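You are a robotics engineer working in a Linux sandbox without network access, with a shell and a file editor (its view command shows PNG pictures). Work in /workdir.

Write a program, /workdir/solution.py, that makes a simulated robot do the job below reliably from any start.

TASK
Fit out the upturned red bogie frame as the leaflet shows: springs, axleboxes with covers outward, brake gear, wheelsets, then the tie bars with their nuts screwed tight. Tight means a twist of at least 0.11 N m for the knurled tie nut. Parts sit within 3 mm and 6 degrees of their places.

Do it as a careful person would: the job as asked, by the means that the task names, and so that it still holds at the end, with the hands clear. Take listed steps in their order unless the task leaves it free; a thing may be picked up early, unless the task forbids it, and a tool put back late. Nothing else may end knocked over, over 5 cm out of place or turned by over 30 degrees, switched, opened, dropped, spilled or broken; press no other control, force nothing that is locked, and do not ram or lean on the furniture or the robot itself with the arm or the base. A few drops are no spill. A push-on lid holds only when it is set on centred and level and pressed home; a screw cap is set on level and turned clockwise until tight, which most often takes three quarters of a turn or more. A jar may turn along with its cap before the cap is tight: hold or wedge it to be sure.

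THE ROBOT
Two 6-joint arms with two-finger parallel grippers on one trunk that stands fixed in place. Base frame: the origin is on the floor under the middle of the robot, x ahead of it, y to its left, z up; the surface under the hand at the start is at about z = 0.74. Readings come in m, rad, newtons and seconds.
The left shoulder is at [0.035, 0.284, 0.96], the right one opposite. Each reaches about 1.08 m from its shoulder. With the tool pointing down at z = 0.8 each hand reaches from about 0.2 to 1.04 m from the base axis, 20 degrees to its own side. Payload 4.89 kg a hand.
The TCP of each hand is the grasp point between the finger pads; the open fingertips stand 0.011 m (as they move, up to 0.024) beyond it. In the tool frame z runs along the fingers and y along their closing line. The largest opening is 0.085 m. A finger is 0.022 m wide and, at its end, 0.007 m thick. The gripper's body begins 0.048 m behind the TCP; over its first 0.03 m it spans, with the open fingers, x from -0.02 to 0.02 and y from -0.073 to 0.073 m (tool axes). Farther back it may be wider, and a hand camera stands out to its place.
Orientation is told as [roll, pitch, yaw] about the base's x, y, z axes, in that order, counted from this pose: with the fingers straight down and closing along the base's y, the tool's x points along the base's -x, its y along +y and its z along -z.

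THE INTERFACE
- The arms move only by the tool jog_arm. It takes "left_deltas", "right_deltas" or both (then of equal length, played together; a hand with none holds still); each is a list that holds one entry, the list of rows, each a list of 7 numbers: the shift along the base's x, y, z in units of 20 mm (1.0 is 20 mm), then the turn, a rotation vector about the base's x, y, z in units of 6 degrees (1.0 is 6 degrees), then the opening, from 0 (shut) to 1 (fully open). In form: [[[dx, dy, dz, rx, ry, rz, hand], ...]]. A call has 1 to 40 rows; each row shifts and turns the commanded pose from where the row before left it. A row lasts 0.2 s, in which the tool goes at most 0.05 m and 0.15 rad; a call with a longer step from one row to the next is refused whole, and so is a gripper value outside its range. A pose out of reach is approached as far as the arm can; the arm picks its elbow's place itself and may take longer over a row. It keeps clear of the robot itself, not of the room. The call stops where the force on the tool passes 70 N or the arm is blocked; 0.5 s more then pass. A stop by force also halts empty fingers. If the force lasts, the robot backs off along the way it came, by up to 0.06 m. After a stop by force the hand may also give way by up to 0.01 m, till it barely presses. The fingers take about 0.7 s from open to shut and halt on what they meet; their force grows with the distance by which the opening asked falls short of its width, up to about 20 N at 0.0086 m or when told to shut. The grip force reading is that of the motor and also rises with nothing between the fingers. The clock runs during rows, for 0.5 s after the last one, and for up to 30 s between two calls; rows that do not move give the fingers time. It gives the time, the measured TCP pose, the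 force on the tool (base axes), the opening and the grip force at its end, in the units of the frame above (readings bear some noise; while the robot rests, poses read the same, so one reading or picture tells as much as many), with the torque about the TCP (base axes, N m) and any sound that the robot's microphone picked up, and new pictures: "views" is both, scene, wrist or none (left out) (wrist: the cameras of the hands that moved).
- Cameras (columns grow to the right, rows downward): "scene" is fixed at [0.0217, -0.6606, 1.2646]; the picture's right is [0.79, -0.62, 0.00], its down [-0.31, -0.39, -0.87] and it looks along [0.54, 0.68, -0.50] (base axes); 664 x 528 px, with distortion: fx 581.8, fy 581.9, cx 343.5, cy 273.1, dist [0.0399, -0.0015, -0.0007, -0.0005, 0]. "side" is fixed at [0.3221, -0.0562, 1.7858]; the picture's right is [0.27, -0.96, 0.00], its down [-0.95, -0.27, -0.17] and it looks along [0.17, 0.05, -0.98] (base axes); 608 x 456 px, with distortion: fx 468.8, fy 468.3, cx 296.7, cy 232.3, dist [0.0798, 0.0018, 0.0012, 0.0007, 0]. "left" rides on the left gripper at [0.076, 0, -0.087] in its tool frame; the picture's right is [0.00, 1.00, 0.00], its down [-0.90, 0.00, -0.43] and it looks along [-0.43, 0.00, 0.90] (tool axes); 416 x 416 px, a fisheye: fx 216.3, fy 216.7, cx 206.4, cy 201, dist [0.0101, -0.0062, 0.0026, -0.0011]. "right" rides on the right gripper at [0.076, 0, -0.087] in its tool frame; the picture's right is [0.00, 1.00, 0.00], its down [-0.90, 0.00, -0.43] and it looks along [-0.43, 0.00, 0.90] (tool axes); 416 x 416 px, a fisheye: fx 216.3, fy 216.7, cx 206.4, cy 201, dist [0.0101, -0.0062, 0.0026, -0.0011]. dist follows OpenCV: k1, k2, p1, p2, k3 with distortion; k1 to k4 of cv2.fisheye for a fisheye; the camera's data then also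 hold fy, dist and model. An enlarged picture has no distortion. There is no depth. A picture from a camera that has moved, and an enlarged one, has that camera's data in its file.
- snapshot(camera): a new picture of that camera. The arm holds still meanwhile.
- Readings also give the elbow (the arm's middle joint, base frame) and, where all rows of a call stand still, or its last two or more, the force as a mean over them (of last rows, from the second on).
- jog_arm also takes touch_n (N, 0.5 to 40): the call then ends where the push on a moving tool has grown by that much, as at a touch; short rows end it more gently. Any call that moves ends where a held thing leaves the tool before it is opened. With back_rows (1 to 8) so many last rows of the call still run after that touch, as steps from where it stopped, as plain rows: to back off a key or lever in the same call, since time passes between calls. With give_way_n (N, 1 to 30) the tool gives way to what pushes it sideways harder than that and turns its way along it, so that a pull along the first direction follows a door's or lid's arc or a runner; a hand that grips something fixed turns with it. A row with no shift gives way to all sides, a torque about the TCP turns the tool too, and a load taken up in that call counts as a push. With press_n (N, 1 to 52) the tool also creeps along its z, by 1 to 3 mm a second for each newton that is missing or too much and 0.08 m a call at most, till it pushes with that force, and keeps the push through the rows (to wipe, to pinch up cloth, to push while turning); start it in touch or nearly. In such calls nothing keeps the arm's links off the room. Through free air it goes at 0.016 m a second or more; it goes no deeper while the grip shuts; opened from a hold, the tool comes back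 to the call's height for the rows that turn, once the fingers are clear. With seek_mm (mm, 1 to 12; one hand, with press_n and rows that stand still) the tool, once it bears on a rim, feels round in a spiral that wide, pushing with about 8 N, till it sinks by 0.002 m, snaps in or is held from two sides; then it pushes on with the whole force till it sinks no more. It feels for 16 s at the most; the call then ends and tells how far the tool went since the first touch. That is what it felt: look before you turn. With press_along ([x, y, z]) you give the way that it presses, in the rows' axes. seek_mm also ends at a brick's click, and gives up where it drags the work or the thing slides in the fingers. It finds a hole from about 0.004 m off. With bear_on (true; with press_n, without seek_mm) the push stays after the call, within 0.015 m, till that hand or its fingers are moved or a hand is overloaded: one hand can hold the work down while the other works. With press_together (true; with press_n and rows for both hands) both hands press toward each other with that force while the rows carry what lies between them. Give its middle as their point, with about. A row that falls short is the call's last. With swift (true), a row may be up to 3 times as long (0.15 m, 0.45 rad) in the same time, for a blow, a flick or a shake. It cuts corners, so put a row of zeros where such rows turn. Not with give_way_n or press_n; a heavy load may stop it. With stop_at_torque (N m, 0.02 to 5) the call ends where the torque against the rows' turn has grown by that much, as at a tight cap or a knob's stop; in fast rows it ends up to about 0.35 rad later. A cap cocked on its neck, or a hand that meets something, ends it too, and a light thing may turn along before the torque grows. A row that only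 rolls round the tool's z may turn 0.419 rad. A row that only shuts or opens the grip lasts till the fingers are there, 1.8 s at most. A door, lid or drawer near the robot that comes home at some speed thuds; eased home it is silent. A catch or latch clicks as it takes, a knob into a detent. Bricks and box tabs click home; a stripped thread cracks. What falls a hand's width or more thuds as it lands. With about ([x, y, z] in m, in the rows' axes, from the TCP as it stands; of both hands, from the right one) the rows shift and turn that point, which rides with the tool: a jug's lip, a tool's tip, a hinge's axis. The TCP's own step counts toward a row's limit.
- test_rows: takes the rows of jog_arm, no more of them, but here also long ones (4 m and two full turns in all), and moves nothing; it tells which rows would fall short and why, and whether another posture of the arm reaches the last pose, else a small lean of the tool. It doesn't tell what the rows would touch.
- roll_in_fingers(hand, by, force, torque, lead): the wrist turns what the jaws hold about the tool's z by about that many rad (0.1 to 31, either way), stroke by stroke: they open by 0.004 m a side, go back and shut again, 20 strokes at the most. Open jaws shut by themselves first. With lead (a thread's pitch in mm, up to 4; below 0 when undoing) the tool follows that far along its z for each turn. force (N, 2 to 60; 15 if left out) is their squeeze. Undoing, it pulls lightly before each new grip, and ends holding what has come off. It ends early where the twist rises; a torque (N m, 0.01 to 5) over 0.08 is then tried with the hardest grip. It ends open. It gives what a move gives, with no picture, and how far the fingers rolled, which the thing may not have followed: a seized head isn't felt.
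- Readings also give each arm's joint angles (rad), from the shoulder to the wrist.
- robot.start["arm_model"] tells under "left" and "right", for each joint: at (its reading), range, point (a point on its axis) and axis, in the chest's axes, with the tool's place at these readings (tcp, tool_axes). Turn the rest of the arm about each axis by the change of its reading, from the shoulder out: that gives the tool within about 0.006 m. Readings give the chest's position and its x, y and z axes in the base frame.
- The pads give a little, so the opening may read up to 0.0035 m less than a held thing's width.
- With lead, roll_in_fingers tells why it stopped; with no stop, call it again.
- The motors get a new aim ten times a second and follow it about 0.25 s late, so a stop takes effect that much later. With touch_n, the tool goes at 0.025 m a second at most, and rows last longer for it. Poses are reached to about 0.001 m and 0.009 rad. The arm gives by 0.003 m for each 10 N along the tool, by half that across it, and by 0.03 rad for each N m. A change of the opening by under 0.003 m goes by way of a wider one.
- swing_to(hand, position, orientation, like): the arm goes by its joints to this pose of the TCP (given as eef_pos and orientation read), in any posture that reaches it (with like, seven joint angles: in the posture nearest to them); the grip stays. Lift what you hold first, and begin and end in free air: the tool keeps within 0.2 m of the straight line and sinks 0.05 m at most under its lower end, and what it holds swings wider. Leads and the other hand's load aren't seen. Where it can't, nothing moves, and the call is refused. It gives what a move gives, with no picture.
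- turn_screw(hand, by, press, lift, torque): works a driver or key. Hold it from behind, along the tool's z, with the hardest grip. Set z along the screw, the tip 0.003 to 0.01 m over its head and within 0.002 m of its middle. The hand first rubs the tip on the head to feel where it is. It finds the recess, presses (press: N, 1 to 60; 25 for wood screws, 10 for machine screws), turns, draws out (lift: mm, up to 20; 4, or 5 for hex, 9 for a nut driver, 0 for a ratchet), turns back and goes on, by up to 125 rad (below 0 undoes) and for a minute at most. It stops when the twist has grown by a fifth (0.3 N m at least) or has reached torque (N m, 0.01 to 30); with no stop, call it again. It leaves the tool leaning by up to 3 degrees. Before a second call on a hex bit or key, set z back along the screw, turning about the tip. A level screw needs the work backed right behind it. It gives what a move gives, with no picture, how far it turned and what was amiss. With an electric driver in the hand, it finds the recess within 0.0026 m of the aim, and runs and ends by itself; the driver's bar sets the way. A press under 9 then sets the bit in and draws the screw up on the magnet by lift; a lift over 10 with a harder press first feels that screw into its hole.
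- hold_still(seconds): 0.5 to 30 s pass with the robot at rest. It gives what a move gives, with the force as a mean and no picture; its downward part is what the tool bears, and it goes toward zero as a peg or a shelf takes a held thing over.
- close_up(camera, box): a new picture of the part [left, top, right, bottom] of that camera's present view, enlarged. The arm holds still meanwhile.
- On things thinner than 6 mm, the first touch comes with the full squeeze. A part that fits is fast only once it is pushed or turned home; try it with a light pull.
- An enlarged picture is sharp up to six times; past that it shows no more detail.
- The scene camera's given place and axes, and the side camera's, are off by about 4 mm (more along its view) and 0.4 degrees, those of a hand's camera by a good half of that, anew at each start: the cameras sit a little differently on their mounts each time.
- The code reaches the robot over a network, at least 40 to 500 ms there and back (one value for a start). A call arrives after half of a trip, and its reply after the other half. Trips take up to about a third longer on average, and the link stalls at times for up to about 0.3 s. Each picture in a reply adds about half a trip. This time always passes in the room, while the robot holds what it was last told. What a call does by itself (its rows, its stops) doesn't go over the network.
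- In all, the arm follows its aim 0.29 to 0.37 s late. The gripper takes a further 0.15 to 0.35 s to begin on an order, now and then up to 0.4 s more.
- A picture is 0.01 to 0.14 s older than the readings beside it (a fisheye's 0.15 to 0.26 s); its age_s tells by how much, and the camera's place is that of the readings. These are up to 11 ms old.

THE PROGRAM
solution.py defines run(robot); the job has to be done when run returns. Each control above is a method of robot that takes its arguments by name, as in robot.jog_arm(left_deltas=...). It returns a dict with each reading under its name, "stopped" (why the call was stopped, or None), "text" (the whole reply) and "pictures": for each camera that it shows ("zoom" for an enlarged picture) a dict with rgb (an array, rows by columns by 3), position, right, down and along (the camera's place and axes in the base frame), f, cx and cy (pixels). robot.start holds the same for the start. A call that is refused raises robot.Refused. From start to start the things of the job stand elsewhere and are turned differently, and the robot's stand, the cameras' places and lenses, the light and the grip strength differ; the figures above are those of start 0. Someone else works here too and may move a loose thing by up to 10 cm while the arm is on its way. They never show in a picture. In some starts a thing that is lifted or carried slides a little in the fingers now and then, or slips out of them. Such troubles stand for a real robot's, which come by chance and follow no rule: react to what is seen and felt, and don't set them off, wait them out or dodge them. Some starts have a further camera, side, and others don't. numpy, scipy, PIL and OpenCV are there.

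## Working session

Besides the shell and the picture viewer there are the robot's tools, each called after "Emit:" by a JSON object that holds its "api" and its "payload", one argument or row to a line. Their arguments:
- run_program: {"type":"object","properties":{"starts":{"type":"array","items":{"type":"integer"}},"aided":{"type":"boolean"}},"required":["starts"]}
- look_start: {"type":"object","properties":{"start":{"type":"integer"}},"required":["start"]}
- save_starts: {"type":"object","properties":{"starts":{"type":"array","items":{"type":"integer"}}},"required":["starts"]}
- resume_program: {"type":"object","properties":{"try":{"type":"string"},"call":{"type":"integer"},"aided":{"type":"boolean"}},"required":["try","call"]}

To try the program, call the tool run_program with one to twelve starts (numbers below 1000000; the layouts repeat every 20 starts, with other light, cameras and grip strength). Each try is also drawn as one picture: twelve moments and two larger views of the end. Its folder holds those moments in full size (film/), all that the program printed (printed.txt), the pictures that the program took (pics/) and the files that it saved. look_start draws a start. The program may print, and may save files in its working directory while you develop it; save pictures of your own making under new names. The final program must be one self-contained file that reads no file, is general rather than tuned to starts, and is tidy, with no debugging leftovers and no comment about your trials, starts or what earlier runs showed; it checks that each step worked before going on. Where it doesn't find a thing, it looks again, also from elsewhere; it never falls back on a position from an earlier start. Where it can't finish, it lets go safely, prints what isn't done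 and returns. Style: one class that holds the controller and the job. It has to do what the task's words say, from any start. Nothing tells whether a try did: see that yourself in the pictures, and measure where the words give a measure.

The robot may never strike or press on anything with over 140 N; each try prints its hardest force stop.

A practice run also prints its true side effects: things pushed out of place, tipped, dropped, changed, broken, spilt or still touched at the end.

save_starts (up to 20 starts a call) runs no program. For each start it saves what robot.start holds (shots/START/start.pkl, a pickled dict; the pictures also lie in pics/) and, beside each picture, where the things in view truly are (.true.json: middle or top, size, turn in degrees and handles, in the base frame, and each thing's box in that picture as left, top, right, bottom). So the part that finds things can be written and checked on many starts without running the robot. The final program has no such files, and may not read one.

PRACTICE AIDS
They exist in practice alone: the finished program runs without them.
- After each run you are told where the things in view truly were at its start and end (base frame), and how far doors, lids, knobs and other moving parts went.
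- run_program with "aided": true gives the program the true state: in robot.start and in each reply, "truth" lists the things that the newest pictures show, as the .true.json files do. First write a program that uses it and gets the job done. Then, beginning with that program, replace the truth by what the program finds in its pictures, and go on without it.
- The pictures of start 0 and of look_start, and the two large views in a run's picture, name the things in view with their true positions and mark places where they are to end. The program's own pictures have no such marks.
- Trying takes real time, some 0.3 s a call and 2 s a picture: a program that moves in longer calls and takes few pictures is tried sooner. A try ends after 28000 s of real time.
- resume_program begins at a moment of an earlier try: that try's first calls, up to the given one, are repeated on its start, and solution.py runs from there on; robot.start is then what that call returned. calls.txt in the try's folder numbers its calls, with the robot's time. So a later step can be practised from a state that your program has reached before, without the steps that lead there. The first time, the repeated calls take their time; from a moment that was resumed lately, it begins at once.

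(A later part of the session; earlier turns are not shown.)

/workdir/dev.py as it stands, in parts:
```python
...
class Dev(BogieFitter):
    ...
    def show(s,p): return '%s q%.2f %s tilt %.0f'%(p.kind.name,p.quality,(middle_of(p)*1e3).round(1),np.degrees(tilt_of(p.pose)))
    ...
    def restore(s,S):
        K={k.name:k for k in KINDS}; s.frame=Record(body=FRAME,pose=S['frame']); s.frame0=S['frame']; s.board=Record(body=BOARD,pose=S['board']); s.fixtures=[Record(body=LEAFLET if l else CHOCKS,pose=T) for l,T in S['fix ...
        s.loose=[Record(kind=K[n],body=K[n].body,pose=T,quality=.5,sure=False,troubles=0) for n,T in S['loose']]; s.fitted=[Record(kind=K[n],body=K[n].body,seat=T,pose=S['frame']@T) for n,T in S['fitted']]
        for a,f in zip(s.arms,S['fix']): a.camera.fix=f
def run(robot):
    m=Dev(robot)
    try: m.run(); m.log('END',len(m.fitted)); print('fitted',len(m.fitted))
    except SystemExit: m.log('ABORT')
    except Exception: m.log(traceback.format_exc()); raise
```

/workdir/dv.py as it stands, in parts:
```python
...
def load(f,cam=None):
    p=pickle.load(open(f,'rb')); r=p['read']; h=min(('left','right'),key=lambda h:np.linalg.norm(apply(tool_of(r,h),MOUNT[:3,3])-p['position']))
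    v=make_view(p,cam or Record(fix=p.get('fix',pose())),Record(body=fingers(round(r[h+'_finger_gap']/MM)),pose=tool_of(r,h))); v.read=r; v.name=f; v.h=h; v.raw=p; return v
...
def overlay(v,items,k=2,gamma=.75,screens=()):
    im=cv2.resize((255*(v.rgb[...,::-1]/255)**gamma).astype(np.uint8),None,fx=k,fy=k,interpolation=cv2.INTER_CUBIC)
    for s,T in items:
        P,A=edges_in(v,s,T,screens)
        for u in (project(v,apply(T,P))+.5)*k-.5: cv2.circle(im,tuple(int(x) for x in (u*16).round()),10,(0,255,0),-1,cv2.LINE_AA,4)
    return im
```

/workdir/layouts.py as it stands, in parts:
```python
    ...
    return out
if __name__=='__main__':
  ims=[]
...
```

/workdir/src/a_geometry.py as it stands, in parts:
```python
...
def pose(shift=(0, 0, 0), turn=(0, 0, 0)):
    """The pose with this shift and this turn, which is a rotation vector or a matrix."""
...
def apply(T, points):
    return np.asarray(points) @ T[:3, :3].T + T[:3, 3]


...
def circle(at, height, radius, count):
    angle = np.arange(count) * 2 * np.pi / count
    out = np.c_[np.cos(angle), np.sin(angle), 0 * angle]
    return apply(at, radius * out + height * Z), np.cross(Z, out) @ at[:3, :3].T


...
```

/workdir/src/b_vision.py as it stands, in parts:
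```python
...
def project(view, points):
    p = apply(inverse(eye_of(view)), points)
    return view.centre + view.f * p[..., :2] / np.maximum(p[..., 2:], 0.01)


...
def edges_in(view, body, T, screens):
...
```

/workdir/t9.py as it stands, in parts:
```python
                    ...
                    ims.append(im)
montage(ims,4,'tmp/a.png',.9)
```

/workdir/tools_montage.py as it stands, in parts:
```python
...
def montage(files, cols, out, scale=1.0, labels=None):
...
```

Emit:
{"api": "run_program", "payload": {
  "starts": [0,8,5]
}}

```text
start 0: the program ran to its end; ended at 1314 s after 658 calls; force stops 0; side effects: none; picture: runs/010_start0/film.png
truly, at the start (base frame, m): bogie frame middle [0.505, 0.0, 0.791], turned -90.0 degrees; yellow coil spring middle [0.554, -0.337, 0.758], turned 161.0 degrees; bronze axlebox middle [0.746, -0.249, 0.75], turned 103.0 degrees; yellow coil spring middle [0.762, -0.003, 0.749], turned 3.0 degrees; bronze axlebox middle [0.711, -0.153, 0.759], turned 162.0 degrees; yellow coil spring middle [0.524, -0.246, 0.758], turned 13.0 degrees; bronze axlebox middle [0.643, -0.161, 0.759], turned 37.0 degrees; yellow coil spring middle [0.552, -0.388, 0.758], turned 41.0 degrees; bronze axlebox middle [0.495, -0.319, 0.759], turned 58.0 degrees; wheelset middle [0.5, 0.314, 0.78], turned -90.0 degrees; tie bar middle [0.642, 0.0, 0.757], turned -90.0 degrees; blue brake beam middle [0.677, 0.186, 0.761], turned -69.0 degrees; wheelset middle [0.5, 0.214, 0.78], turned -90.0 degrees; tie bar middle [0.688, 0.0, 0.757], turned -90.0 degrees; blue brake beam middle [0.7, 0.309, 0.761], turned 141.0 degrees; brass brake link middle [0.39, -0.266, 0.754], turned 27.0 degrees
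truly, at the end (base frame, m): bogie frame middle [0.505, 0.0, 0.791], turned -90.0 degrees; yellow coil spring middle [0.569, 0.056, 0.784], turned -112.0 degrees; bronze axlebox middle [0.44, 0.055, 0.803], turned -90.0 degrees; yellow coil spring middle [0.441, 0.056, 0.784], turned 76.0 degrees; bronze axlebox middle [0.439, -0.054, 0.803], turned -90.0 degrees; yellow coil spring middle [0.441, -0.054, 0.784], turned 101.0 degrees; bronze axlebox middle [0.571, -0.055, 0.803], turned 90.0 degrees; yellow coil spring middle [0.569, -0.054, 0.784], turned -40.0 degrees; bronze axlebox middle [0.571, 0.056, 0.803], turned 90.0 degrees; wheelset middle [0.505, 0.055, 0.808], turned -90.0 degrees; tie bar middle [0.569, 0.001, 0.823], turned -90.0 degrees; blue brake beam middle [0.505, -0.017, 0.809], turned -90.0 degrees; wheelset middle [0.506, -0.055, 0.808], turned -90.0 degrees; tie bar middle [0.441, 0.001, 0.823], turned -90.0 degrees; blue brake beam middle [0.505, 0.017, 0.809], turned 90.0 degrees; brass brake link middle [0.505, 0.0, 0.814], turned 90.0 degrees
926 Trying again: the nut isn't seen in its place.
993 Trying again: the nut isn't seen in its place.
1067 Trying again: the nut isn't seen in its place.
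1313 Trying again: no nut was found.

start 8: the program ran to its end; ended at 1835 s after 734 calls; force stops 0; side effects: none; picture: runs/010_start8/film.png
truly, at the start (base frame, m): bogie frame middle [0.555, 0.0, 0.791], turned -90.0 degrees; yellow coil spring middle [0.783, -0.158, 0.749], turned -25.0 degrees; bronze axlebox middle [0.436, 0.097, 0.759], turned -54.0 degrees; yellow coil spring middle [0.418, -0.322, 0.746], turned -91.0 degrees; bronze axlebox middle [0.73, -0.162, 0.759], turned 109.0 degrees; yellow coil spring middle [0.658, -0.115, 0.758], turned -75.0 degrees; bronze axlebox middle [0.543, -0.369, 0.759], turned 108.0 degrees; yellow coil spring middle [0.42, -0.187, 0.749], turned -39.0 degrees; bronze axlebox middle [0.429, -0.09, 0.757], turned -125.0 degrees; wheelset middle [0.55, 0.314, 0.78], turned -90.0 degrees; tie bar middle [0.692, 0.0, 0.757], turned -90.0 degrees; blue brake beam middle [0.676, 0.357, 0.761], turned 174.0 degrees; wheelset middle [0.55, 0.214, 0.78], turned -90.0 degrees; tie bar middle [0.738, 0.0, 0.757], turned -90.0 degrees; blue brake beam middle [0.768, 0.281, 0.761], turned -127.0 degrees; brass brake link middle [0.822, -0.296, 0.745], turned 7.0 degrees
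truly, at the end (base frame, m): bogie frame middle [0.555, 0.0, 0.791], turned -90.0 degrees; yellow coil spring middle [0.491, 0.056, 0.784], turned 24.0 degrees; bronze axlebox middle [0.62, -0.054, 0.803], turned 90.0 degrees; yellow coil spring middle [0.62, -0.055, 0.784], turned 156.0 degrees; bronze axlebox middle [0.621, 0.055, 0.803], turned 90.0 degrees; yellow coil spring middle [0.492, -0.055, 0.784], turned -160.0 degrees; bronze axlebox middle [0.49, 0.055, 0.803], turned -90.0 degrees; yellow coil spring middle [0.619, 0.054, 0.784], turned -125.0 degrees; bronze axlebox middle [0.49, -0.055, 0.803], turned -90.0 degrees; wheelset middle [0.556, 0.055, 0.808], turned -90.0 degrees; tie bar middle [0.619, 0.001, 0.823], turned -90.0 degrees; blue brake beam middle [0.555, 0.018, 0.809], turned 90.0 degrees; wheelset middle [0.555, -0.055, 0.808], turned -90.0 degrees; tie bar middle [0.491, 0.001, 0.823], turned -90.0 degrees; blue brake beam middle [0.555, -0.017, 0.809], turned -90.0 degrees; brass brake link middle [0.556, 0.0, 0.814], turned 90.0 degrees
360 Trying again: the spring is no longer where it was.
1383 Trying again: the nut isn't seen in its place.
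1748 Trying again: the nut isn't seen in its place.
1834 Trying again: the nut isn't seen in its place.

start 5: the program ran to its end; ended at 2089 s after 855 calls; force stops 0; side effects: none; picture: runs/010_start5/film.png
truly, at the start (base frame, m): bogie frame middle [0.555, -0.05, 0.791], turned -90.0 degrees; yellow coil spring middle [0.58, -0.401, 0.758], turned 103.0 degrees; bronze axlebox middle [0.517, -0.493, 0.75], turned 166.0 degrees; yellow coil spring middle [0.498, -0.443, 0.758], turned 136.0 degrees; bronze axlebox middle [0.419, -0.33, 0.75], turned 89.0 degrees; yellow coil spring middle [0.717, -0.234, 0.758], turned 156.0 degrees; bronze axlebox middle [0.542, -0.332, 0.759], turned 82.0 degrees; yellow coil spring middle [0.721, -0.43, 0.758], turned 101.0 degrees; bronze axlebox middle [0.443, -0.232, 0.759], turned 12.0 degrees; wheelset middle [0.55, 0.264, 0.78], turned -90.0 degrees; tie bar middle [0.692, -0.05, 0.757], turned -90.0 degrees; blue brake beam middle [0.532, 0.329, 0.761], turned -99.0 degrees; wheelset middle [0.55, 0.164, 0.78], turned -90.0 degrees; tie bar middle [0.738, -0.05, 0.757], turned -90.0 degrees; blue brake beam middle [0.758, 0.104, 0.761], turned 74.0 degrees; brass brake link middle [0.439, -0.114, 0.754], turned 121.0 degrees
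truly, at the end (base frame, m): bogie frame middle [0.555, -0.05, 0.791], turned -90.0 degrees; yellow coil spring middle [0.62, -0.105, 0.784], turned 21.0 degrees; bronze axlebox middle [0.49, 0.005, 0.803], turned -90.0 degrees; yellow coil spring middle [0.491, -0.106, 0.784], turned 65.0 degrees; bronze axlebox middle [0.621, 0.005, 0.803], turned 90.0 degrees; yellow coil spring middle [0.491, 0.005, 0.784], turned 178.0 degrees; bronze axlebox middle [0.49, -0.105, 0.803], turned -90.0 degrees; yellow coil spring middle [0.619, 0.005, 0.784], turned 20.0 degrees; bronze axlebox middle [0.62, -0.106, 0.803], turned 90.0 degrees; wheelset middle [0.556, 0.004, 0.808], turned -90.0 degrees; tie bar middle [0.619, -0.051, 0.823], turned -90.0 degrees; blue brake beam middle [0.555, -0.033, 0.809], turned 90.0 degrees; wheelset middle [0.556, -0.106, 0.808], turned -90.0 degrees; tie bar middle [0.492, -0.051, 0.823], turned -90.0 degrees; blue brake beam middle [0.555, -0.067, 0.809], turned -90.0 degrees; brass brake link middle [0.555, -0.05, 0.814], turned 90.0 degrees
285 Trying again: the spring doesn't go into its place.
1038 Trying again: the tie bar doesn't go into its place.
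1194 Trying again: the nut isn't seen in its place.
2088 Trying again: no nut was found.
```

```bash
cd /workdir; for s in 0 8 5; do echo == $s; grep -E "SEAT|ROLL|!!" runs/010_start$s/log.txt | cut -c1-230 | sed -E 's/ +/ /g'; done | awk '{ if ($0 ~ /SEAT (spring|axlebox|brake|wheel|tie)/ ) printf "%s; ", $0; else print "\n" $0}' | sed -E 's/SEAT //g; s/True //g; s/ cpu [0-9]+//g' | grep -v '^$'; grep SEAT runs/010_start8/log.txt | tail -1
```

```text
== 0
 176.7 spring q0.75 [ 0.2 -0.2 -0.4] tilt 0.3;  232.2 spring q0.76 [ 0.6 -0.4 -0.3] tilt 0.2;  295.0 spring q0.79 [ 0.7 -0.3 0.1] tilt 0.3;  342.3 spring q0.75 [ 0.7 -0.4 -0.1] tilt 0.4;  385.9 axlebox q0.77 [-0.1 -0.2 -0.2] tilt 0.5;  434.0 axlebox q0.78 [-0.3 0.2 0.1] tilt 0.8;  479.9 axlebox q0.81 [-0.2 0.5 0.1] tilt 0.5;  536.2 axlebox q0.78 [ 0.2 -0.6 -0.1] tilt 0.5;  584.6 brake beam q0.68 [ 0.4 -0.4 0.7] tilt 0.1;  634.1 brake beam q0.70 [ 0.1 -0.3 0. ] tilt 0.2;  684.3 brake link q0.86 [ 0. -0.3 -0.3] tilt 1.1;  735.4 wheelset q0.67 [-0.9 0.1 0.5] tilt 0.3;  781.8 wheelset q0.68 [0.4 0.2 0.3] tilt 0.2;  826.0 tie bar q0.67 [ 1. -0.1 0.6] tilt 1.0;  868.2 tie bar q0.66 [ 0.7 -0.1 -0.2] tilt 1.0; 
 925.9 nut False q0.00 [-0.4 -0.1 1.4] tilt 0.5
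 925.9 !! Trying again: the nut isn't seen in its place.
 946.0 nut False q0.00 [-0.7 0. 1.4] tilt 0.5
 993.3 nut False q0.00 [-0.7 0. 1. ] tilt 0.3
 993.3 !! Trying again: the nut isn't seen in its place.
1016.1 nut False q0.00 [-0.1 -0.2 1.1] tilt 0.6
1067.3 nut False q0.00 [-0.3 -0. 1.1] tilt 0.4
1067.3 !! Trying again: the nut isn't seen in its place.
1086.3 nut False q0.00 [-0.2 -0.7 -0. ] tilt 0.8
1313.2 !! Trying again: no nut was found.
== 8
 231.8 spring q0.75 [ 0.1 -0.8 -0.2] tilt 0.3;  289.2 spring q0.68 [-0.2 -0.5 0.1] tilt 0.4;  344.6 spring q0.74 [-0.6 0.5 0.7] tilt 0.7; 
 359.9 !! Trying again: the spring is no longer where it was.
 396.9 spring False q0.00 [ 0.3 0. -0.3] tilt 0.4;  451.5 spring q0.71 [ 0.3 0.6 -0.1] tilt 0.5;  512.1 axlebox q0.78 [-0.4 -0.5 -0.3] tilt 0.5;  577.2 axlebox q0.82 [ 0.2 -0.5 -0.3] tilt 0.8;  633.5 axlebox q0.63 [ 0.2 0.7 -0.4] tilt 0.8;  686.9 axlebox q0.81 [-0.7 -0.4 0.2] tilt 0.9;  758.2 brake beam q0.70 [ 0.4 -0.4 0.4] tilt 0.1;  811.7 brake beam q0.68 [-0.4 0.3 0.4] tilt 0.2;  870.3 brake link q0.78 [ 0.2 -0.5 -0.3] tilt 0.8;  933.7 wheelset q0.61 [-0. 0.1 0. ] tilt 0.0;  990.9 wheelset q0.69 [-0.8 0.7 0.1] tilt 0.1; 1042.0 tie bar q0.68 [0.6 0.5 0.5] tilt 2.2; 1087.0 tie bar q0.60 [ 0.2 0.3 -0.1] tilt 1.5; 
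1139.1 nut q0.73 [ 0.2 -0.6 5.6] tilt 0.6
1215.3 ROLL [array([ 619.1, -109.4, 853.6])] None ['fingers rolled: 18.326', 'strokes: 7']
1277.8 ROLL [array([ 618.8, -110.1, 852.7])] None ['fingers rolled: 15.708', 'strokes: 6']
1312.5 ROLL [array([ 619.2, -109.6, 852.4])] the twist at the wrist rose to the torque asked for ['fingers rolled: 3.491', 'strokes: 4', 'stopped: the twist at the wrist rose to the torque asked for']
1324.5 nut q0.71 [ 0.2 -0.2 -0.5] tilt 0.0
1383.0 nut False q0.00 [ 0.5 -0.4 0.1] tilt 0.4
1383.0 !! Trying again: the nut isn't seen in its place.
1416.1 nut False q0.00 [-0.7 -0.5 -0.6] tilt 1.0
1503.0 nut q0.72 [0.5 0.1 5.3] tilt 0.9
1582.8 ROLL [array([ 490.5, -109.9, 851.9])] None ['fingers rolled: 18.326', 'strokes: 7']
1645.3 ROLL [array([ 490.9, -109.9, 848.8])] None ['fingers rolled: 15.708', 'strokes: 6']
1682.4 ROLL [array([ 491.1, -109.6, 848.4])] the twist at the wrist rose to the torque asked for ['fingers rolled: 4.154', 'strokes: 4', 'stopped: the twist at the wrist rose to the torque asked for']
1695.5 nut q0.69 [ 0.2 0.1 -0.6] tilt 0.9
1747.6 nut False q0.00 [ 0.3 -0.4 0.3] tilt 0.4
1747.6 !! Trying again: the nut isn't seen in its place.
1773.5 nut False q0.00 [ 0. -0.3 -1. ] tilt 0.3
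1834.4 nut False q0.00 [ 0.2 -0.5 0.1] tilt 0.4
1834.4 !! Trying again: the nut isn't seen in its place.
== 5
 173.0 spring q0.77 [-0.1 -0.5 -0.1] tilt 0.5; 
 285.0 !! Trying again: the spring doesn't go into its place.
 323.3 spring False q0.00 [-0.2 -0.5 -0.7] tilt 0.4;  375.1 spring q0.78 [ 0. -0. 0.8] tilt 0.1;  428.6 spring q0.77 [0.4 0.5 0.7] tilt 0.3;  481.3 spring q0.77 [0.5 0.4 0.8] tilt 0.3;  533.0 axlebox q0.80 [ 0.4 -0.6 0.5] tilt 0.5;  577.8 axlebox q0.77 [ 0.2 -0.4 0.5] tilt 0.9;  623.9 axlebox q0.72 [-0.4 -0.1 0. ] tilt 0.5;  670.6 axlebox q0.78 [-0.1 -0.4 0.2] tilt 0.5;  723.8 brake beam q0.63 [ 0.4 -0.5 0.4] tilt 0.6;  776.2 brake beam q0.60 [0.5 0.4 0.8] tilt 0.8;  824.9 brake link q0.85 [ 0.4 -0. 0.5] tilt 0.9;  872.4 wheelset q0.62 [-0.5 0.3 0.3] tilt 0.1;  916.5 wheelset q0.59 [-0.2 0.5 0.6] tilt 0.0;  972.8 tie bar q0.65 [-0.8 0.4 1.1] tilt 1.5; 
1038.4 !! Trying again: the tie bar doesn't go into its place.
1072.2 tie bar False q0.32 [-0.9 -1.6 -1.6] tilt 0.2; 1146.2 tie bar q0.63 [-0.6 -0.6 0.6] tilt 1.5; 
1194.5 nut False q0.00 [-0.4 0.1 -0.8] tilt 0.2
1194.5 !! Trying again: the nut isn't seen in its place.
1212.6 nut False q0.00 [-0.5 0.1 -1. ] tilt 0.8
1251.4 nut q0.69 [0.2 0. 6.1] tilt 0.8
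1320.8 ROLL [array([ 619.7, -160.4, 851.6])] None ['fingers rolled: 18.326', 'strokes: 7']
1383.3 ROLL [array([ 619. , -160.1, 849.5])] None ['fingers rolled: 15.708', 'strokes: 6']
1418.5 ROLL [array([ 618.7, -160.3, 848.2])] the twist at the wrist rose to the torque asked for ['fingers rolled: 3.91', 'strokes: 4', 'stopped: the twist at the wrist rose to the torque asked for']
1429.4 nut q0.68 [ 0.2 0.1 -0.1] tilt 0.9
1478.1 nut q0.72 [0.3 0.2 6.2] tilt 0.7
1555.0 ROLL [array([ 490.7, -161.2, 852. ])] None ['fingers rolled: 18.326', 'strokes: 7']
1617.9 ROLL [array([ 491.7, -160.1, 849.7])] None ['fingers rolled: 15.708', 'strokes: 6']
1653.2 ROLL [array([ 490.8, -160.6, 849.4])] the twist at the wrist rose to the torque asked for ['fingers rolled: 4.224', 'strokes: 4', 'stopped: the twist at the wrist rose to the torque asked for']
1665.2 nut q0.64 [ 0.3 0.3 -0.3] tilt 0.8
1708.1 nut q0.67 [-0.3 -0.2 6.3] tilt 0.8
1784.3 ROLL [array([619. , 60. , 851.2])] None ['fingers rolled: 18.326', 'strokes: 7']
1846.9 ROLL [array([619.1, 60.1, 849. ])] None ['fingers rolled: 15.708', 'strokes: 6']
1882.1 ROLL [array([618.8, 59.6, 848.8])] the twist at the wrist rose to the torque asked for ['fingers rolled: 4.241', 'strokes: 4', 'stopped: the twist at the wrist rose to the torque asked for']
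1893.4 nut q0.71 [-0.2 0. -0.5] tilt 0.5
2088.4 !! Trying again: no nut was found.
1834.4 SEAT nut False q0.00 [ 0.2 -0.5  0.1] tilt 0.4 cpu 126
```

```bash
cd /workdir && cat > show.py <<'EOF'
# show.py run cols scale n1 n2 ... [-o]: montage of saved views, -o overlays the state
from dev import *
K={k.name:k for k in KINDS}
def get(run,n): return load(glob.glob(f'/workdir/runs/{run}/v{int(n):03d}_*.pkl')[0])
def items(v):
    S=v.raw['state']; it=[(FRAME,S['frame'])]+[(K[n].body,T) for n,T in S['loose']]+[(K[n].body,S['frame']@T) for n,T in S['fitted']]
    return it+[(K[l[0]].body,v.hand.pose@l[1]) for l in S['load'] if l]
def offl(v):
    m=Dev.__new__(Dev); m.out=sys.stdout; m.t=0; m.arms=[Record(name=n,side=s,shoulder=np.array([.06,.42*s,.96]),parked=n!=v.h,aim=v.hand.pose,tool=v.hand.pose,camera=Record(fix=pose()),load=None) for n,s in(('right',-1),('left',1))]
    m.restore(v.raw['state']); m.park=lambda a:0; m.can_pass=lambda *a:True; return m
if __name__=='__main__':
    a=[x for x in sys.argv[1:] if x!='-o']; ims=[]; run=a[0]; L=[]
    for n in a[3:]:
        if '_' in n: run=n; continue
        v=get(run,n); it=items(v) if '-o' in sys.argv else []; k=max(1,float(a[2]))
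        im=overlay(v,[],k)
        for i,(b,T) in enumerate(it):
            P,A=edges_in(v,b,T,[Record(body=c,pose=U) for j,(c,U) in enumerate(it) if j!=i])
            for u in (project(v,apply(T,P))+.5)*k-.5: cv2.circle(im,tuple(int(x) for x in (u*16).round()),8,(0,255,0),-1,cv2.LINE_AA,4)
        ims.append(im); L.append(run[9:]+' '+os.path.basename(v.name)[1:-4])
    montage(ims,int(a[1]),'tmp/a.png',min(1,float(a[2])),L)
EOF
grep -B12 "SEAT nut" runs/010_start0/log.txt | grep pic | head -4; grep -B12 "SEAT nut" runs/010_start8/log.txt | grep pic | head; grep -B30 -m1 "SEAT nut" runs/010_start0/log.txt | cut -c1-170
```

```text
 921.6   pic v126_part_in (416, 416)
 925.9   pic v127_part_in (416, 416)
 934.6   pic v128_recover (416, 416)
 938.7   pic v129_recover (416, 416)
1134.4   pic v137_part_in (416, 416)
1139.1   pic v138_part_in (416, 416)
1319.8   pic v139_part_in (416, 416)
1324.5   pic v140_part_in (416, 416)
1378.4   pic v146_part_in (416, 416)
1383.0   pic v147_part_in (416, 416)
1391.9   pic v148_recover (416, 416)
1396.6   pic v149_recover (416, 416)
1411.5   pic v150_part_in (416, 416)
1416.1   pic v151_part_in (416, 416)
 891.3   mv r pick>s True [ 415.5 -185.1  799.6] [ 0.   -0.    0.26] e [0.9 0.6 0.1] 0.002 gap 31.0 [0.7, -0.5, -0.4] 
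 892.2   mv r pick>s True [ 415.5 -185.1  799.6] [ 0.   -0.    0.26] e [0.9 0.6 0.1] 0.002 gap 31.0 [0.0, 0.0, 0.4] 
 893.2   mv r pick>s True [ 415.5 -185.1  799.6] [ 0.   -0.    0.26] e [0.9 0.6 0.1] 0.002 gap 31.0 [0.6, 0.5, 1.4] 
 895.6   mv r pick True [ 415.2 -185.   775. ] [ 0.   -0.    0.26] e [0.6 0.7 0. ] 0.002 gap 31.0 [-0.5, 0.6, 0.7] 
 897.2   mv r pick True [ 415.3 -185.   775.1] [ 0.   -0.    0.26] e [0.5 0.5 0.1] 0.001 gap 14.9 [-0.3, 0.0, 0.3] 
 897.2  pregrasp nut q0.75 [-0.3  0.2 -0. ] [ 0. -0. -0.]
 900.4   mv r insert>t True [ 569.2 -109.2  876.4] [0.   0.   0.26] e [0.1 0.1 0.8] 0.002 gap 14.9 [-0.5, 0.2, -0.2] 
 900.4   pic v124_look_at_load (416, 416)
 900.4  follow True q0.62 [1.3 0.7 0.3] -0.88
 900.4  held nut q0.73 [-1.5  0.1  2.6] [ 0.   2.3 -0. ]
 902.6   mv r insert True [ 566.8 -110.8  865.9] [ 0.01 -0.04  0.25] e [ 0.4 -0.2  0.7] 0.004 gap 14.9 [0.3, 0.2, -0.6] 
 903.5   mv r insert>s True [ 566.8 -110.8  865.8] [ 0.01 -0.04  0.25] e [ 0.4 -0.2  0.6] 0.004 gap 14.9 [-0.3, 0.6, -0.7] 
 905.6   mv r insert False [ 566.9 -110.4  858.8] [ 0.01 -0.04  0.25] e [0.5 0.2 5.6] 0.004 gap 14.9 [-0.1, 0.0, 0.4] TOUCH
 907.2   mv r insert True [ 566.4 -110.5  877.9] [ 0.01 -0.04  0.25] e [ 0.   0.1 -0.3] 0.004 gap 14.9 [-0.1, -0.2, -0.3] 
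 907.2   pic v125_look_at_load (416, 416)
 907.2  follow True q0.64 [1.3 0.7 0.3] -0.96
 907.2  held nut q0.80 [-1.3  0.   1.7] [-0.   0.3  0. ]
 909.4   mv r insert True [ 565.4 -111.   866.9] [ 0.01 -0.04  0.25] e [0.6 0.  0.1] 0.004 gap 14.9 [-1.3, -0.4, -0.3] 
 910.5   mv r insert>s True [ 565.4 -111.1  867. ] [ 0.01 -0.04  0.25] e [ 0.6 -0.1  0.2] 0.004 gap 14.9 [0.3, 0.2, 0.0] 
 911.5   mv r insert>s True [ 565.4 -111.   867. ] [ 0.01 -0.04  0.25] e [0.6 0.  0.2] 0.004 gap 14.9 [-0.7, 0.5, -1.5] 
 912.5   mv r insert>s True [ 564.8 -111.6  867.1] [ 0.01 -0.04  0.25] e [ 0.  -0.6  0.3] 0.004 gap 14.9 [0.3, 0.2, 0.3] 
 914.7   mv r insert False [ 564.7 -111.8  858.6] [ 0.01 -0.04  0.25] e [-0.1 -0.8  3.8] 0.005 gap 14.9 [-0.3, -0.4, -0.2] TOUCH
 915.7   mv r release True [ 564.7 -111.8  858.6] [ 0.01 -0.04  0.25] e [-0.1 -0.6 -0. ] 0.004 gap 14.9 [0.2, 0.3, 0.1] 
 917.4   mv r release True [ 564.7 -111.8  858.6] [ 0.01 -0.04  0.25] e [-0.  -0.5 -0. ] 0.002 gap 23.2 [0.8, 0.8, -0.1] 
 918.8   mv r release True [ 563.4 -111.2  905.4] [ 0.01 -0.04  0.25] e [-0.5  0.4  0.4] 0.002 gap 23.2 [-0.4, 0.3, 0.5] 
 921.6   mv r look_from>t True [ 519.6 -125.1  954.2] [ 0.   -0.    0.31] e [-0.1  1.1  0.9] 0.007 gap 85.1 [1.4, -0.2, 0.3] 
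 921.6   pic v126_part_in (416, 416)
 925.9   mv r look_from>t True [ 586.  -158.   953.2] [-0.   -0.    1.91] e [ 0.6 -0.1 -0.1] 0.009 gap 85.1 [-0.4, 0.6, 0.3] 
 925.9   pic v127_part_in (416, 416)
 925.9  follow True q0.67 [1.4 0.9 0.3] -0.81
 925.9 SEAT nut False q0.00 [-0.4 -0.1  1.4] tilt 0.5 cpu 83
```

```bash
cd /workdir && python show.py 010_start0 4 .9 123 124 125 126 010_start8 136 145 146 148; grep -B22 "1383.0 SEAT" runs/010_start8/log.txt | cut -c1-170 | grep -v pic; grep -B16 "1194.5 SEAT" runs/010_start5/log.txt | cut -c1-170| grep -v pic; grep -E "follow|held" runs/010_start0/log.txt | cut -c1-70 | head -62 | paste - - | sed -E 's/ +/ /g'
```

```text
1354.5  follow True q0.53 [ 0.5 -0.6 -0. ] -0.09
1354.5  held nut q0.76 [-1.4  0.6  2.7] [ 0.   2.1 -0. ]
1357.0   mv r insert True [ 487.  -110.9  863.2] [ 0.01 -0.03  0.26] e [-1.1  0.4 -0.8] 0.006 gap 14.7 [0.0, -0.4, -0.2] 
1358.2   mv r insert>s True [ 487.8 -111.5  863.2] [ 0.01 -0.03  0.26] e [-0.3 -0.2 -0.8] 0.006 gap 14.7 [-0.8, 0.4, 0.3] 
1360.1   mv r insert False [ 488.  -111.4  857.8] [ 0.01 -0.03  0.26] e [-0.1 -0.1  5.8] 0.006 gap 14.7 [-0.1, 0.1, 0.7] TOUCH
1361.8   mv r insert True [ 488.2 -110.7  877.1] [ 0.01 -0.03  0.26] e [0.1 0.6 0.1] 0.002 gap 14.7 [0.6, -0.7, -0.6] 
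1361.8  follow True q0.59 [ 0.7 -0.8  0. ] -0.19
1361.8  held nut q0.86 [-1.  -0.1  1.2] [-0.   0.1  0. ]
1364.4   mv r insert True [ 486.8 -112.1  865. ] [ 0.01 -0.03  0.26] e [-0.3 -0.6 -0.2] 0.004 gap 14.7 [-0.9, -0.1, -0.5] 
1365.6   mv r insert>s True [ 486.8 -112.1  865. ] [ 0.01 -0.03  0.26] e [-0.3 -0.6 -0.2] 0.004 gap 14.7 [-0.2, -0.3, -0.9] 
1366.7   mv r insert>s True [ 486.8 -112.1  865. ] [ 0.01 -0.03  0.26] e [-0.3 -0.6 -0.2] 0.004 gap 14.7 [0.8, -0.1, -0.3] 
1368.0   mv r insert>s True [ 487.3 -111.3  864.8] [ 0.01 -0.03  0.26] e [ 0.2  0.2 -0.4] 0.004 gap 14.7 [-0.3, -1.2, -0.9] 
1370.0   mv r insert False [ 487.3 -111.5  858. ] [ 0.01 -0.03  0.26] e [0.2 0.  4.8] 0.004 gap 14.7 [0.4, 0.6, 0.9] TOUCH
1371.3   mv r release True [ 487.3 -111.5  858. ] [ 0.01 -0.03  0.26] e [ 0.2  0.  -0. ] 0.003 gap 14.7 [-0.3, 0.5, -0.1] 
1373.0   mv r release True [ 487.3 -111.5  858. ] [ 0.01 -0.03  0.26] e [ 0.1  0.  -0. ] 0.002 gap 22.9 [-0.2, 0.6, 0.3] 
1374.6   mv r release True [ 485.5 -111.7  904.3] [ 0.01 -0.04  0.26] e [-1.  -0.  -0.7] 0.002 gap 22.9 [0.0, 1.0, -0.2] 
1378.4   mv r look_from>t True [444.5 -89.  953.7] [ 0.    0.   -0.43] e [-0.1 -0.3  0.3] 0.004 gap 85.4 [0.0, 0.6, -0.2] 
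1383.0   mv r look_from>t True [ 470.7 -157.2  953.1] [ 0.   -0.    1.17] e [-0.2 -0.5 -0.3] 0.005 gap 85.4 [-0.2, 0.6, -0.7] 
1383.0  follow True q0.73 [-0.1  0.1  0.1] -0.03
1383.0 SEAT nut False q0.00 [ 0.5 -0.4  0.1] tilt 0.4 cpu 104
1174.6   mv r insert True [ 617.5 -160.4  866.8] [-0.   -0.04 -0.  ] e [-0.2  0.3  0.1] 0.007 gap 14.8 [0.4, -0.1, -0.4] 
1176.6   mv r insert False [ 616.8 -160.4  860.3] [-0.   -0.04 -0.  ] e [-0.9  0.3  5.6] 0.007 gap 14.8 [-0.4, 0.7, 0.3] TOUCH
1178.2   mv r insert True [ 616.8 -160.3  879.8] [-0.   -0.04 -0.  ] e [-0.9  0.4  0.1] 0.002 gap 14.8 [0.3, -0.3, -0.3] 
1178.2  follow True q0.57 [2.3 0.1 0. ] -0.88
1178.2  held nut q0.83 [-1.2 -0.2  1.6] [-0.   0.4  0. ]
1180.3   mv r insert True [ 615.9 -160.4  868.9] [-0.   -0.04 -0.01] e [-0.2  0.1  0.7] 0.004 gap 14.8 [0.0, 0.0, -0.5] 
1182.4   mv r insert False [ 615.6 -160.6  860.2] [-0.   -0.04 -0.01] e [-0.5 -0.1  4. ] 0.004 gap 14.8 [0.4, -0.6, 0.4] TOUCH
1183.4   mv r release True [ 615.6 -160.6  860.2] [-0.   -0.04 -0.01] e [-0.4 -0.1 -0. ] 0.004 gap 14.8 [0.2, 0.2, 0.3] 
1185.1   mv r release True [ 615.6 -160.6  860.2] [-0.   -0.05 -0.02] e [-0.3 -0.1 -0. ] 0.004 gap 23.0 [0.3, -0.4, 0.0] 
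1186.7   mv r release True [ 614.7 -160.5  904.5] [-0.   -0.05 -0.02] e [-0.3 -0.  -0.5] 0.004 gap 23.0 [1.1, 0.0, -0.6] 
1190.3   mv r look_from>t True [ 577.9 -132.2  953.4] [ 0.   -0.   -0.59] e [0.  0.4 0.3] 0.004 gap 85.3 [-0.1, -0.3, -0.1] 
1194.5   mv r look_from>t True [ 593.9 -202.9  953.1] [0.   0.   1.01] e [ 0.5  1.  -0. ] 0.007 gap 85.3 [0.2, 0.2, 0.5] 
1194.5  follow True q0.62 [ 0.8 -0.1  0.4] -0.49
1194.5 SEAT nut False q0.00 [-0.4  0.1 -0.8] tilt 0.2 cpu 101
 149.6 follow True q0.67 [ 0.1 0.3 -0. ] 0.02	 149.6 held spring q0.62 [-0.4 -0.4 -0.3] [-0. 0.2 0. ]
 176.7 follow True q0.75 [ 0.2 0.1 -0. ] -0.03	 205.4 follow True q0.73 [ 0. -0.2 -0. ] 0.01
 205.4 held spring q0.68 [-0.6 0.5 -1.3] [ 0.1 -1.4 0. ]	 232.2 follow True q0.73 [0. 0.1 0. ] 0.01
 271.1 follow True q0.69 [ 0.1 -0. -0.1] -0.06	 271.1 held spring q0.56 [-0.5 0.4 0.7] [ 0. -1.9 0. ]
 295.0 follow True q0.79 [ 0. 0.2 -0.1] 0.08	 320.0 follow True q0.77 [ 0.1 -0. -0.1] -0.02
 320.0 held spring q0.62 [-0.7 0.4 -0.1] [0. 0.4 0. ]	 342.3 follow True q0.73 [0.1 0.2 0.2] 0.02
 367.2 follow True q0.67 [0.1 0. 0.1] -0.03	 367.2 held axlebox q0.68 [-0.2 0.3 -0.2] [ 0. -0.1 -0.1]
 385.9 follow True q0.67 [-0.2 0.1 -0. ] 0.16	 415.8 follow True q0.73 [ 0.5 -0.1 -0.2] 0.01
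 415.8 held axlebox q0.72 [-0.1 0.3 0.3] [ 0. -0.3 0.1]	 434.0 follow True q0.71 [ 0.2 -0.2 0. ] -0.04
 459.3 follow True q0.69 [-0.2 0.1 -0.1] -0.01	 459.3 held axlebox q0.68 [-0.4 0.5 0.1] [ 0. -0.3 0.1]
 479.9 follow True q0.68 [-0.1 0.1 0.2] -0.02	 512.7 follow True q0.72 [ 0.2 -0.1 0. ] -0.10
 512.7 held axlebox q0.66 [-0.3 0.2 -0.1] [ 0. -0.6 0.1]	 536.2 follow True q0.77 [-0.1 0.1 0. ] 0.07
 566.0 follow True q0.71 [-0. -0.2 -0.1] -0.04	 566.0 held brake beam q0.76 [-0.1 -0.4 0.5] [-0.1 0. 0. ]
 584.6 follow True q0.72 [ 0.1 -0.1 -0.1] 0.01	 616.0 follow True q0.72 [ 0.2 -0.2 0.2] -0.05
 616.0 held brake beam q0.55 [-0.1 -0.5 0.9] [-0. 1.2 -0. ]	 634.1 follow True q0.71 [-0.1 0.1 -0.1] -0.01
 667.1 follow True q0.79 [ 0.1 -0.2 -0.2] -0.08	 667.1 held brake link q0.83 [-0.8 0.5 0.7] [ 0.1 -0.4 0. ]
 684.3 follow True q0.72 [ 0. 0.1 -0.1] -0.08	 715.6 follow True q0.74 [ 0. -0.3 0.2] -0.00
 715.6 held wheelset q0.65 [ 0.7 -0.4 -1.1] [-0. -0.1 0.1]	 735.4 follow True q0.73 [-0. 0.1 0.2] 0.00
 762.1 follow True q0.74 [-0.3 -0.2 0.2] -0.05	 762.1 held wheelset q0.67 [ 0. -0.5 -0.8] [ 0. -0.1 -0.1]
 781.8 follow True q0.70 [-0.2 -0.2 -0. ] 0.01	 807.9 follow True q0.73 [-0.1 -0.2 0.1] 0.15
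 807.9 held tie bar q0.69 [-0.8 -0.5 0.2] [0. 0.5 0. ]	 826.0 follow True q0.55 [ 0. -0.4 -0.1] 0.06
 849.9 follow True q0.74 [-0.4 -0.4 0.2] -0.00	 849.9 held tie bar q0.65 [-1. -0.9 1. ] [ 0. 1. -0.1]
 868.2 follow True q0.73 [-0.4 0.2 0.2] 0.09	 900.4 follow True q0.62 [1.3 0.7 0.3] -0.88
 900.4 held nut q0.73 [-1.5 0.1 2.6] [ 0. 2.3 -0. ]	 907.2 follow True q0.64 [1.3 0.7 0.3] -0.96
 907.2 held nut q0.80 [-1.3 0. 1.7] [-0. 0.3 0. ]	 925.9 follow True q0.67 [1.4 0.9 0.3] -0.81
 946.0 follow True q0.69 [1.1 0.7 0.3] -0.69	 967.2 follow True q0.66 [1.1 0.8 0.3] -0.69
 967.2 held nut q0.72 [-1.5 0.1 2.8] [ 0. 2.5 -0. ]	 977.6 follow True q0.65 [1.1 0.9 0.3] -0.75
 977.6 held nut q0.77 [-1.1 0.1 1.4] [ 0. 0.4 -0. ]	 993.3 follow True q0.57 [ 1.1 0.4 -0. ] -0.41
1016.1 follow True q0.67 [0.1 0.1 0. ] 0.08	1043.0 follow True q0.70 [1. 0.7 0.1] -0.69
1043.0 held nut q0.66 [-1.4 0.1 1.7] [ 0. 2.8 -0. ]	1048.6 follow True q0.53 [1.4 0.7 0.1] -0.74
1048.6 held nut q0.78 [-1.4 0.1 1.6] [-0. 0.2 0. ]	1067.3 follow True q0.61 [ 1.1 0.3 -0. ] -0.37
```

View /workdir/tmp/a.png

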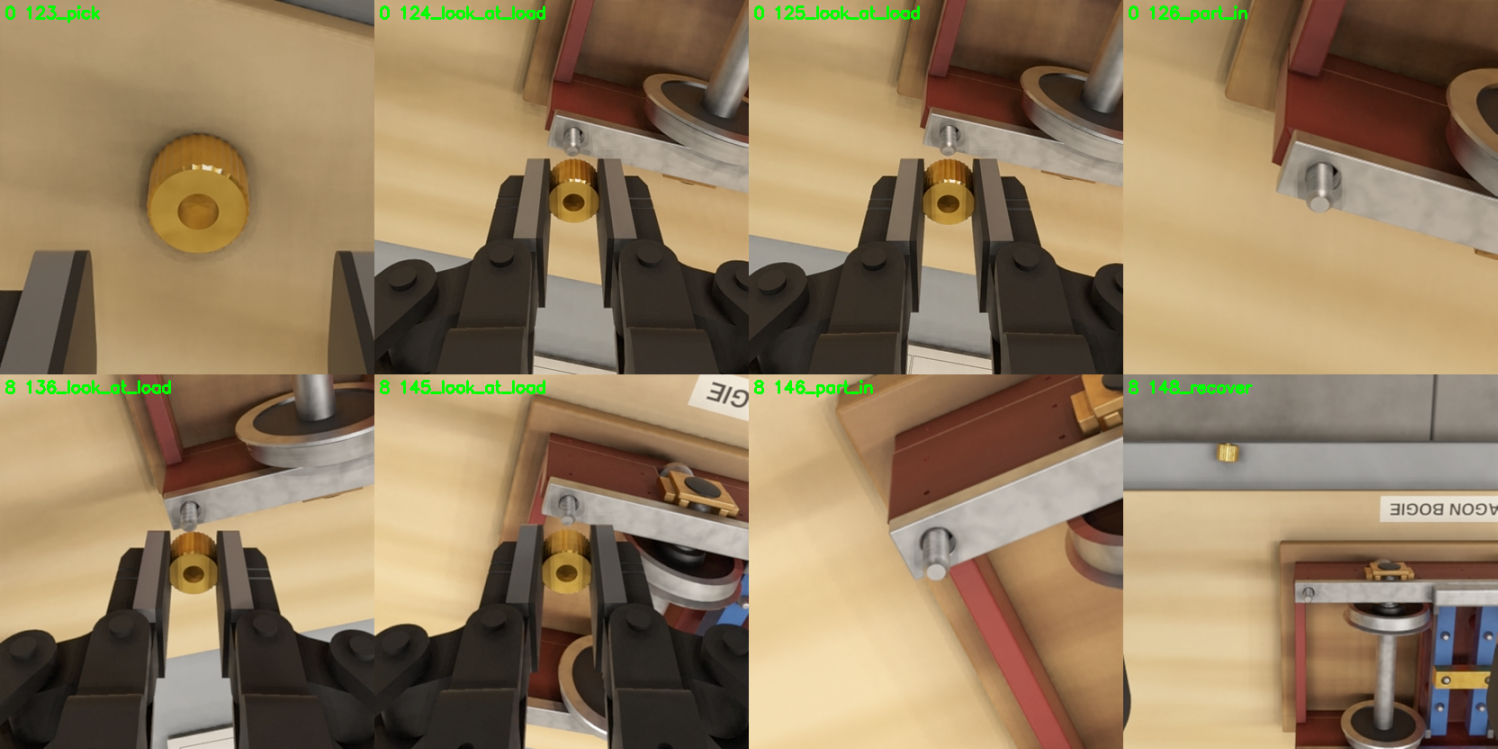

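```bash
cd /workdir && awk '$1>190 && $1<286' runs/010_start5/log.txt | grep -E "TOUCH|held|follow|plan|pregr|ident|pick True" | cut -c1-150 | sed -E 's/ +/ /g'; echo; awk '$1>975 && $1<1040' runs/010_start5/log.txt | grep -E "TOUCH|held|follow|plan|pregr|ident|pick True" | cut -c1-150| sed -E 's/ +/ /g'; awk '$1>190 && $1<286 || $1>975 && $1<1040' runs/010_start5/log.txt | grep -o "v[0-9]*_look_at" | tr '\n' ' '
```

```text
 190.1 mv r pick True [ 717.2 -234. 778.9] [ 0. -0. 0.04] e [-0.8 0.3 -0.1] 0.004 gap 30.0 [-0.5, 1.0, -0.4] 
 191.8 mv r pick True [ 717.1 -234. 778.9] [ 0. -0. 0.04] e [-0.7 0.2 -0.1] 0.003 gap 13.4 [0.5, -0.4, 0.6] 
 191.8 pregrasp spring q0.87 [ 0.4 -0.2 -0. ] [ 0. -0. -0.]
 196.2 follow True q0.67 [-0.2 -0. 0.2] -0.05
 196.2 held spring q0.64 [-1. -0.3 4.7] [-0. 3.6 0. ]
 208.6 mv r insert False [ 490.6 -109. 817.2] [0.06 0. 1.57] e [-0.5 -0.2 11.2] 0.003 gap 13.4 [0.0, 0.3, -0.7] TOUCH
 211.1 follow True q0.66 [-0.2 0.2 -0. ] -0.02
 211.1 held spring q0.62 [-0.7 -0.3 1.2] [-0. -0.2 0. ]
 219.9 mv r insert False [ 491. -109.6 817.5] [0.06 0. 1.57] e [ 0.1 -0.2 10.5] 0.004 gap 13.4 [0.3, -0.5, 0.6] TOUCH
 222.4 follow True q0.68 [-0. 0.5 -0.2] 0.00
 222.4 held spring q0.63 [-0.3 -0.1 0.4] [-0. 0.1 0. ]
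 236.2 mv r insert False [ 492.2 -109.6 817.7] [0.06 0. 1.57] e [ 0.6 -0.2 10.5] 0.002 gap 13.4 [-0.7, -0.6, 0.8] TOUCH
 238.7 follow True q0.68 [-0.1 0.2 -0.2] -0.02
 238.7 held spring q0.65 [-0.3 0.3 0.2] [ 0.1 -0.2 -0. ]
 250.3 mv r insert False [ 491.5 -109.3 817.6] [ 0.05 -0. 1.56] e [ 0.3 -0.1 10.3] 0.008 gap 13.4 [-0.9, 1.0, 1.2] TOUCH
 252.9 follow True q0.66 [ 0.1 0.1 -0.4] -0.06
 252.9 held spring q0.63 [-0.4 -0.2 3. ] [-0. 3.9 0. ]
 265.9 mv r insert False [ 491.1 -112.2 817. ] [ 0.12 -0. 1.57] e [0.6 0.9 7.4] 0.003 gap 13.4 [0.0, 0.6, 1.2] TOUCH
 268.5 follow True q0.68 [-0.2 0.1 -0.6] -0.01
 268.5 held spring q0.63 [-0.2 0. 0.3] [ 0. 0. -0.]
 282.4 mv r insert False [ 491.5 -112.8 817. ] [0.13 0. 1.57] e [0.5 1.3 7.4] 0.009 gap 13.4 [-1.1, 3.4, -0.3] TOUCH

 980.8 ident tie bar q0.71 [738.7 -50.1 757.8] tilt 0
 980.8 plan tie bar ('right', array([-0. , -0. , 1.57]), array([-0. , -0. , 1.57]), array([-0. , -0. , 23.9]), 'gap 28 margin 7.0') cpu 0.0
 986.8 mv r pick True [739. -50.2 806. ] [ 0. -0. 1.57] e [ 0.4 0. -0.2] 0.003 gap 28.3 [1.0, 0.3, -0.4] 
 989.1 mv r pick True [738.9 -50.5 781.8] [ 0. -0. 1.57] e [ 0.3 -0.3 0.1] 0.003 gap 28.3 [-0.2, -0.6, 0.1] 
 990.9 mv r pick True [738.6 -50.5 781.9] [0. 0. 1.57] e [-0. -0.2 0.2] 0.002 gap 11.7 [-0.5, -0.3, 1.4] 
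 990.9 pregrasp tie bar q0.65 [-0.1 -0.2 -0. ] [-0. 0. -0.]
 994.5 follow True q0.62 [ 1.5 -0.1 -0.2] 0.14
 994.5 held tie bar q0.71 [-0.8 -0.5 1. ] [-0.1 0.6 -0.1]
1000.1 mv r insert False [492.6 -51.6 863.1] [0.02 0. 1.57] e [-0.1 -0.1 18. ] 0.010 gap 11.7 [0.1, 0.3, -2.3] TOUCH
1001.7 follow True q0.65 [ 1.5 -0.1 -0.2] 0.18
1001.7 held tie bar q0.71 [-0.6 -0. 0.9] [-0.1 0.1 0.1]
1006.2 mv r insert False [493. -52.5 866.4] [0. 0. 1.57] e [ 0.3 -0.3 20.5] 0.009 gap 11.7 [-0.3, 0.1, -0.7] TOUCH
1007.8 follow True q0.63 [ 1.5 -0.3 -0.2] 0.17
1007.8 held tie bar q0.66 [ 0.3 -0.1 0.4] [-0.1 0.7 -0.1]
1012.2 mv r insert False [493.8 -52.1 866.2] [ 0.02 -0.01 1.58] e [ 0.6 0.4 19.8] 0.006 gap 11.7 [0.4, 0.1, -1.0] TOUCH
1013.8 follow True q0.64 [ 1.6 -0.1 -0.2] 0.18
1013.8 held tie bar q0.71 [ 0. -0.2 -0.5] [-0. 0.9 -0. ]
1018.2 mv r insert False [492.5 -52.5 865.8] [ 0.04 -0.01 1.58] e [ 0.1 -0.3 19.9] 0.007 gap 11.7 [0.0, 0.5, 0.3] TOUCH
1019.8 follow True q0.63 [ 1.5 -0.2 -0.2] 0.19
1019.8 held tie bar q0.68 [ 0.1 0.2 -0.4] [-0.1 0.7 -0.1]
1026.1 mv r insert False [491.5 -52.9 865.4] [ 0.05 -0. 1.57] e [-0.3 0.4 20. ] 0.009 gap 11.7 [0.0, -0.4, -1.5] TOUCH
1027.6 follow True q0.68 [ 1.6 -0.2 0.1] 0.18
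1027.6 held tie bar q0.71 [ 0.3 -0.1 -0.6] [-0. 0.4 0.2]
1036.8 mv r insert False [492.6 -53.1 865.5] [ 0.05 -0.01 1.57] e [ 0.1 0.8 20.5] 0.007 gap 11.7 [-0.6, 1.0, 0.3] TOUCH
v032_look_at v033_look_at v034_look_at v035_look_at v036_look_at v037_look_at v128_look_at v129_look_at v130_look_at v131_look_at v132_look_at v133_look_at v134_look_at v135_look_at v136_look_at v137_look_at v138_look_at v139_look_at 
```

```bash
cd /workdir && python show.py 010_start5 3 1.4 32 35 129 130 131 010_start0 124 -o; awk '$1>940 && $1<975' runs/010_start5/log.txt | grep -E "insert|release|held|follow" | cut -c1-150| sed -E 's/ +/ /g'
```

```text
 950.8 mv r insert>t True [619.2 -49.7 882.1] [ 0. -0. 1.57] e [-0.8 0.1 0.6] 0.003 gap 12.2 [-0.7, 0.8, -1.6] 
 950.8 follow True q0.65 [0.2 0. 0.3] 0.06
 950.8 held tie bar q0.67 [-0.6 -0.9 -0.3] [-0. 0.7 0.1]
 953.6 mv r insert True [618.2 -50.3 869.5] [ 0.01 -0. 1.57] e [-0.8 0.2 0.6] 0.003 gap 12.2 [0.0, -0.3, -2.8] 
 954.5 mv r insert>s True [618.3 -50.4 869.6] [ 0.01 -0. 1.57] e [-0.7 0.1 0.7] 0.003 gap 12.2 [-0.8, -0.1, -1.6] 
 955.5 mv r insert>s True [618.3 -50.4 869.6] [ 0.01 -0. 1.57] e [-0.7 0.1 0.7] 0.003 gap 12.2 [0.0, 0.0, -1.9] 
 956.5 mv r insert>s True [618.3 -50.4 869.6] [ 0.01 -0. 1.57] e [-0.7 0.1 0.7] 0.003 gap 12.2 [0.4, -0.4, -2.6] 
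 957.4 mv r insert>s True [619.3 -50.6 868.9] [ 0.01 -0. 1.57] e [ 0.3 -0.1 0. ] 0.003 gap 12.2 [0.8, -0.2, -1.8] 
 961.2 mv r insert False [618.8 -50.1 848.2] [ 0.01 -0. 1.57] e [-0.2 0.4 3.3] 0.006 gap 12.2 [-0.1, 0.7, -0.6] TOUCH
 962.2 mv r release True [618.8 -50. 848. ] [ 0.01 -0. 1.57] e [-0.1 0.4 -0.2] 0.007 gap 12.2 [0.3, -0.3, -0.7] 
 963.8 mv r release True [618.8 -50.2 848. ] [ 0.01 -0. 1.57] e [-0.1 0.1 -0.1] 0.003 gap 20.6 [0.1, -0.1, -0.5] 
 965.3 mv r release True [618.8 -50.3 904.6] [ 0.01 -0. 1.57] e [-0.1 0.3 -0.4] 0.003 gap 20.6 [0.5, -0.8, -0.9] 
 972.8 follow True q0.55 [ 0.2 -0.7 -0.3] -0.01
```

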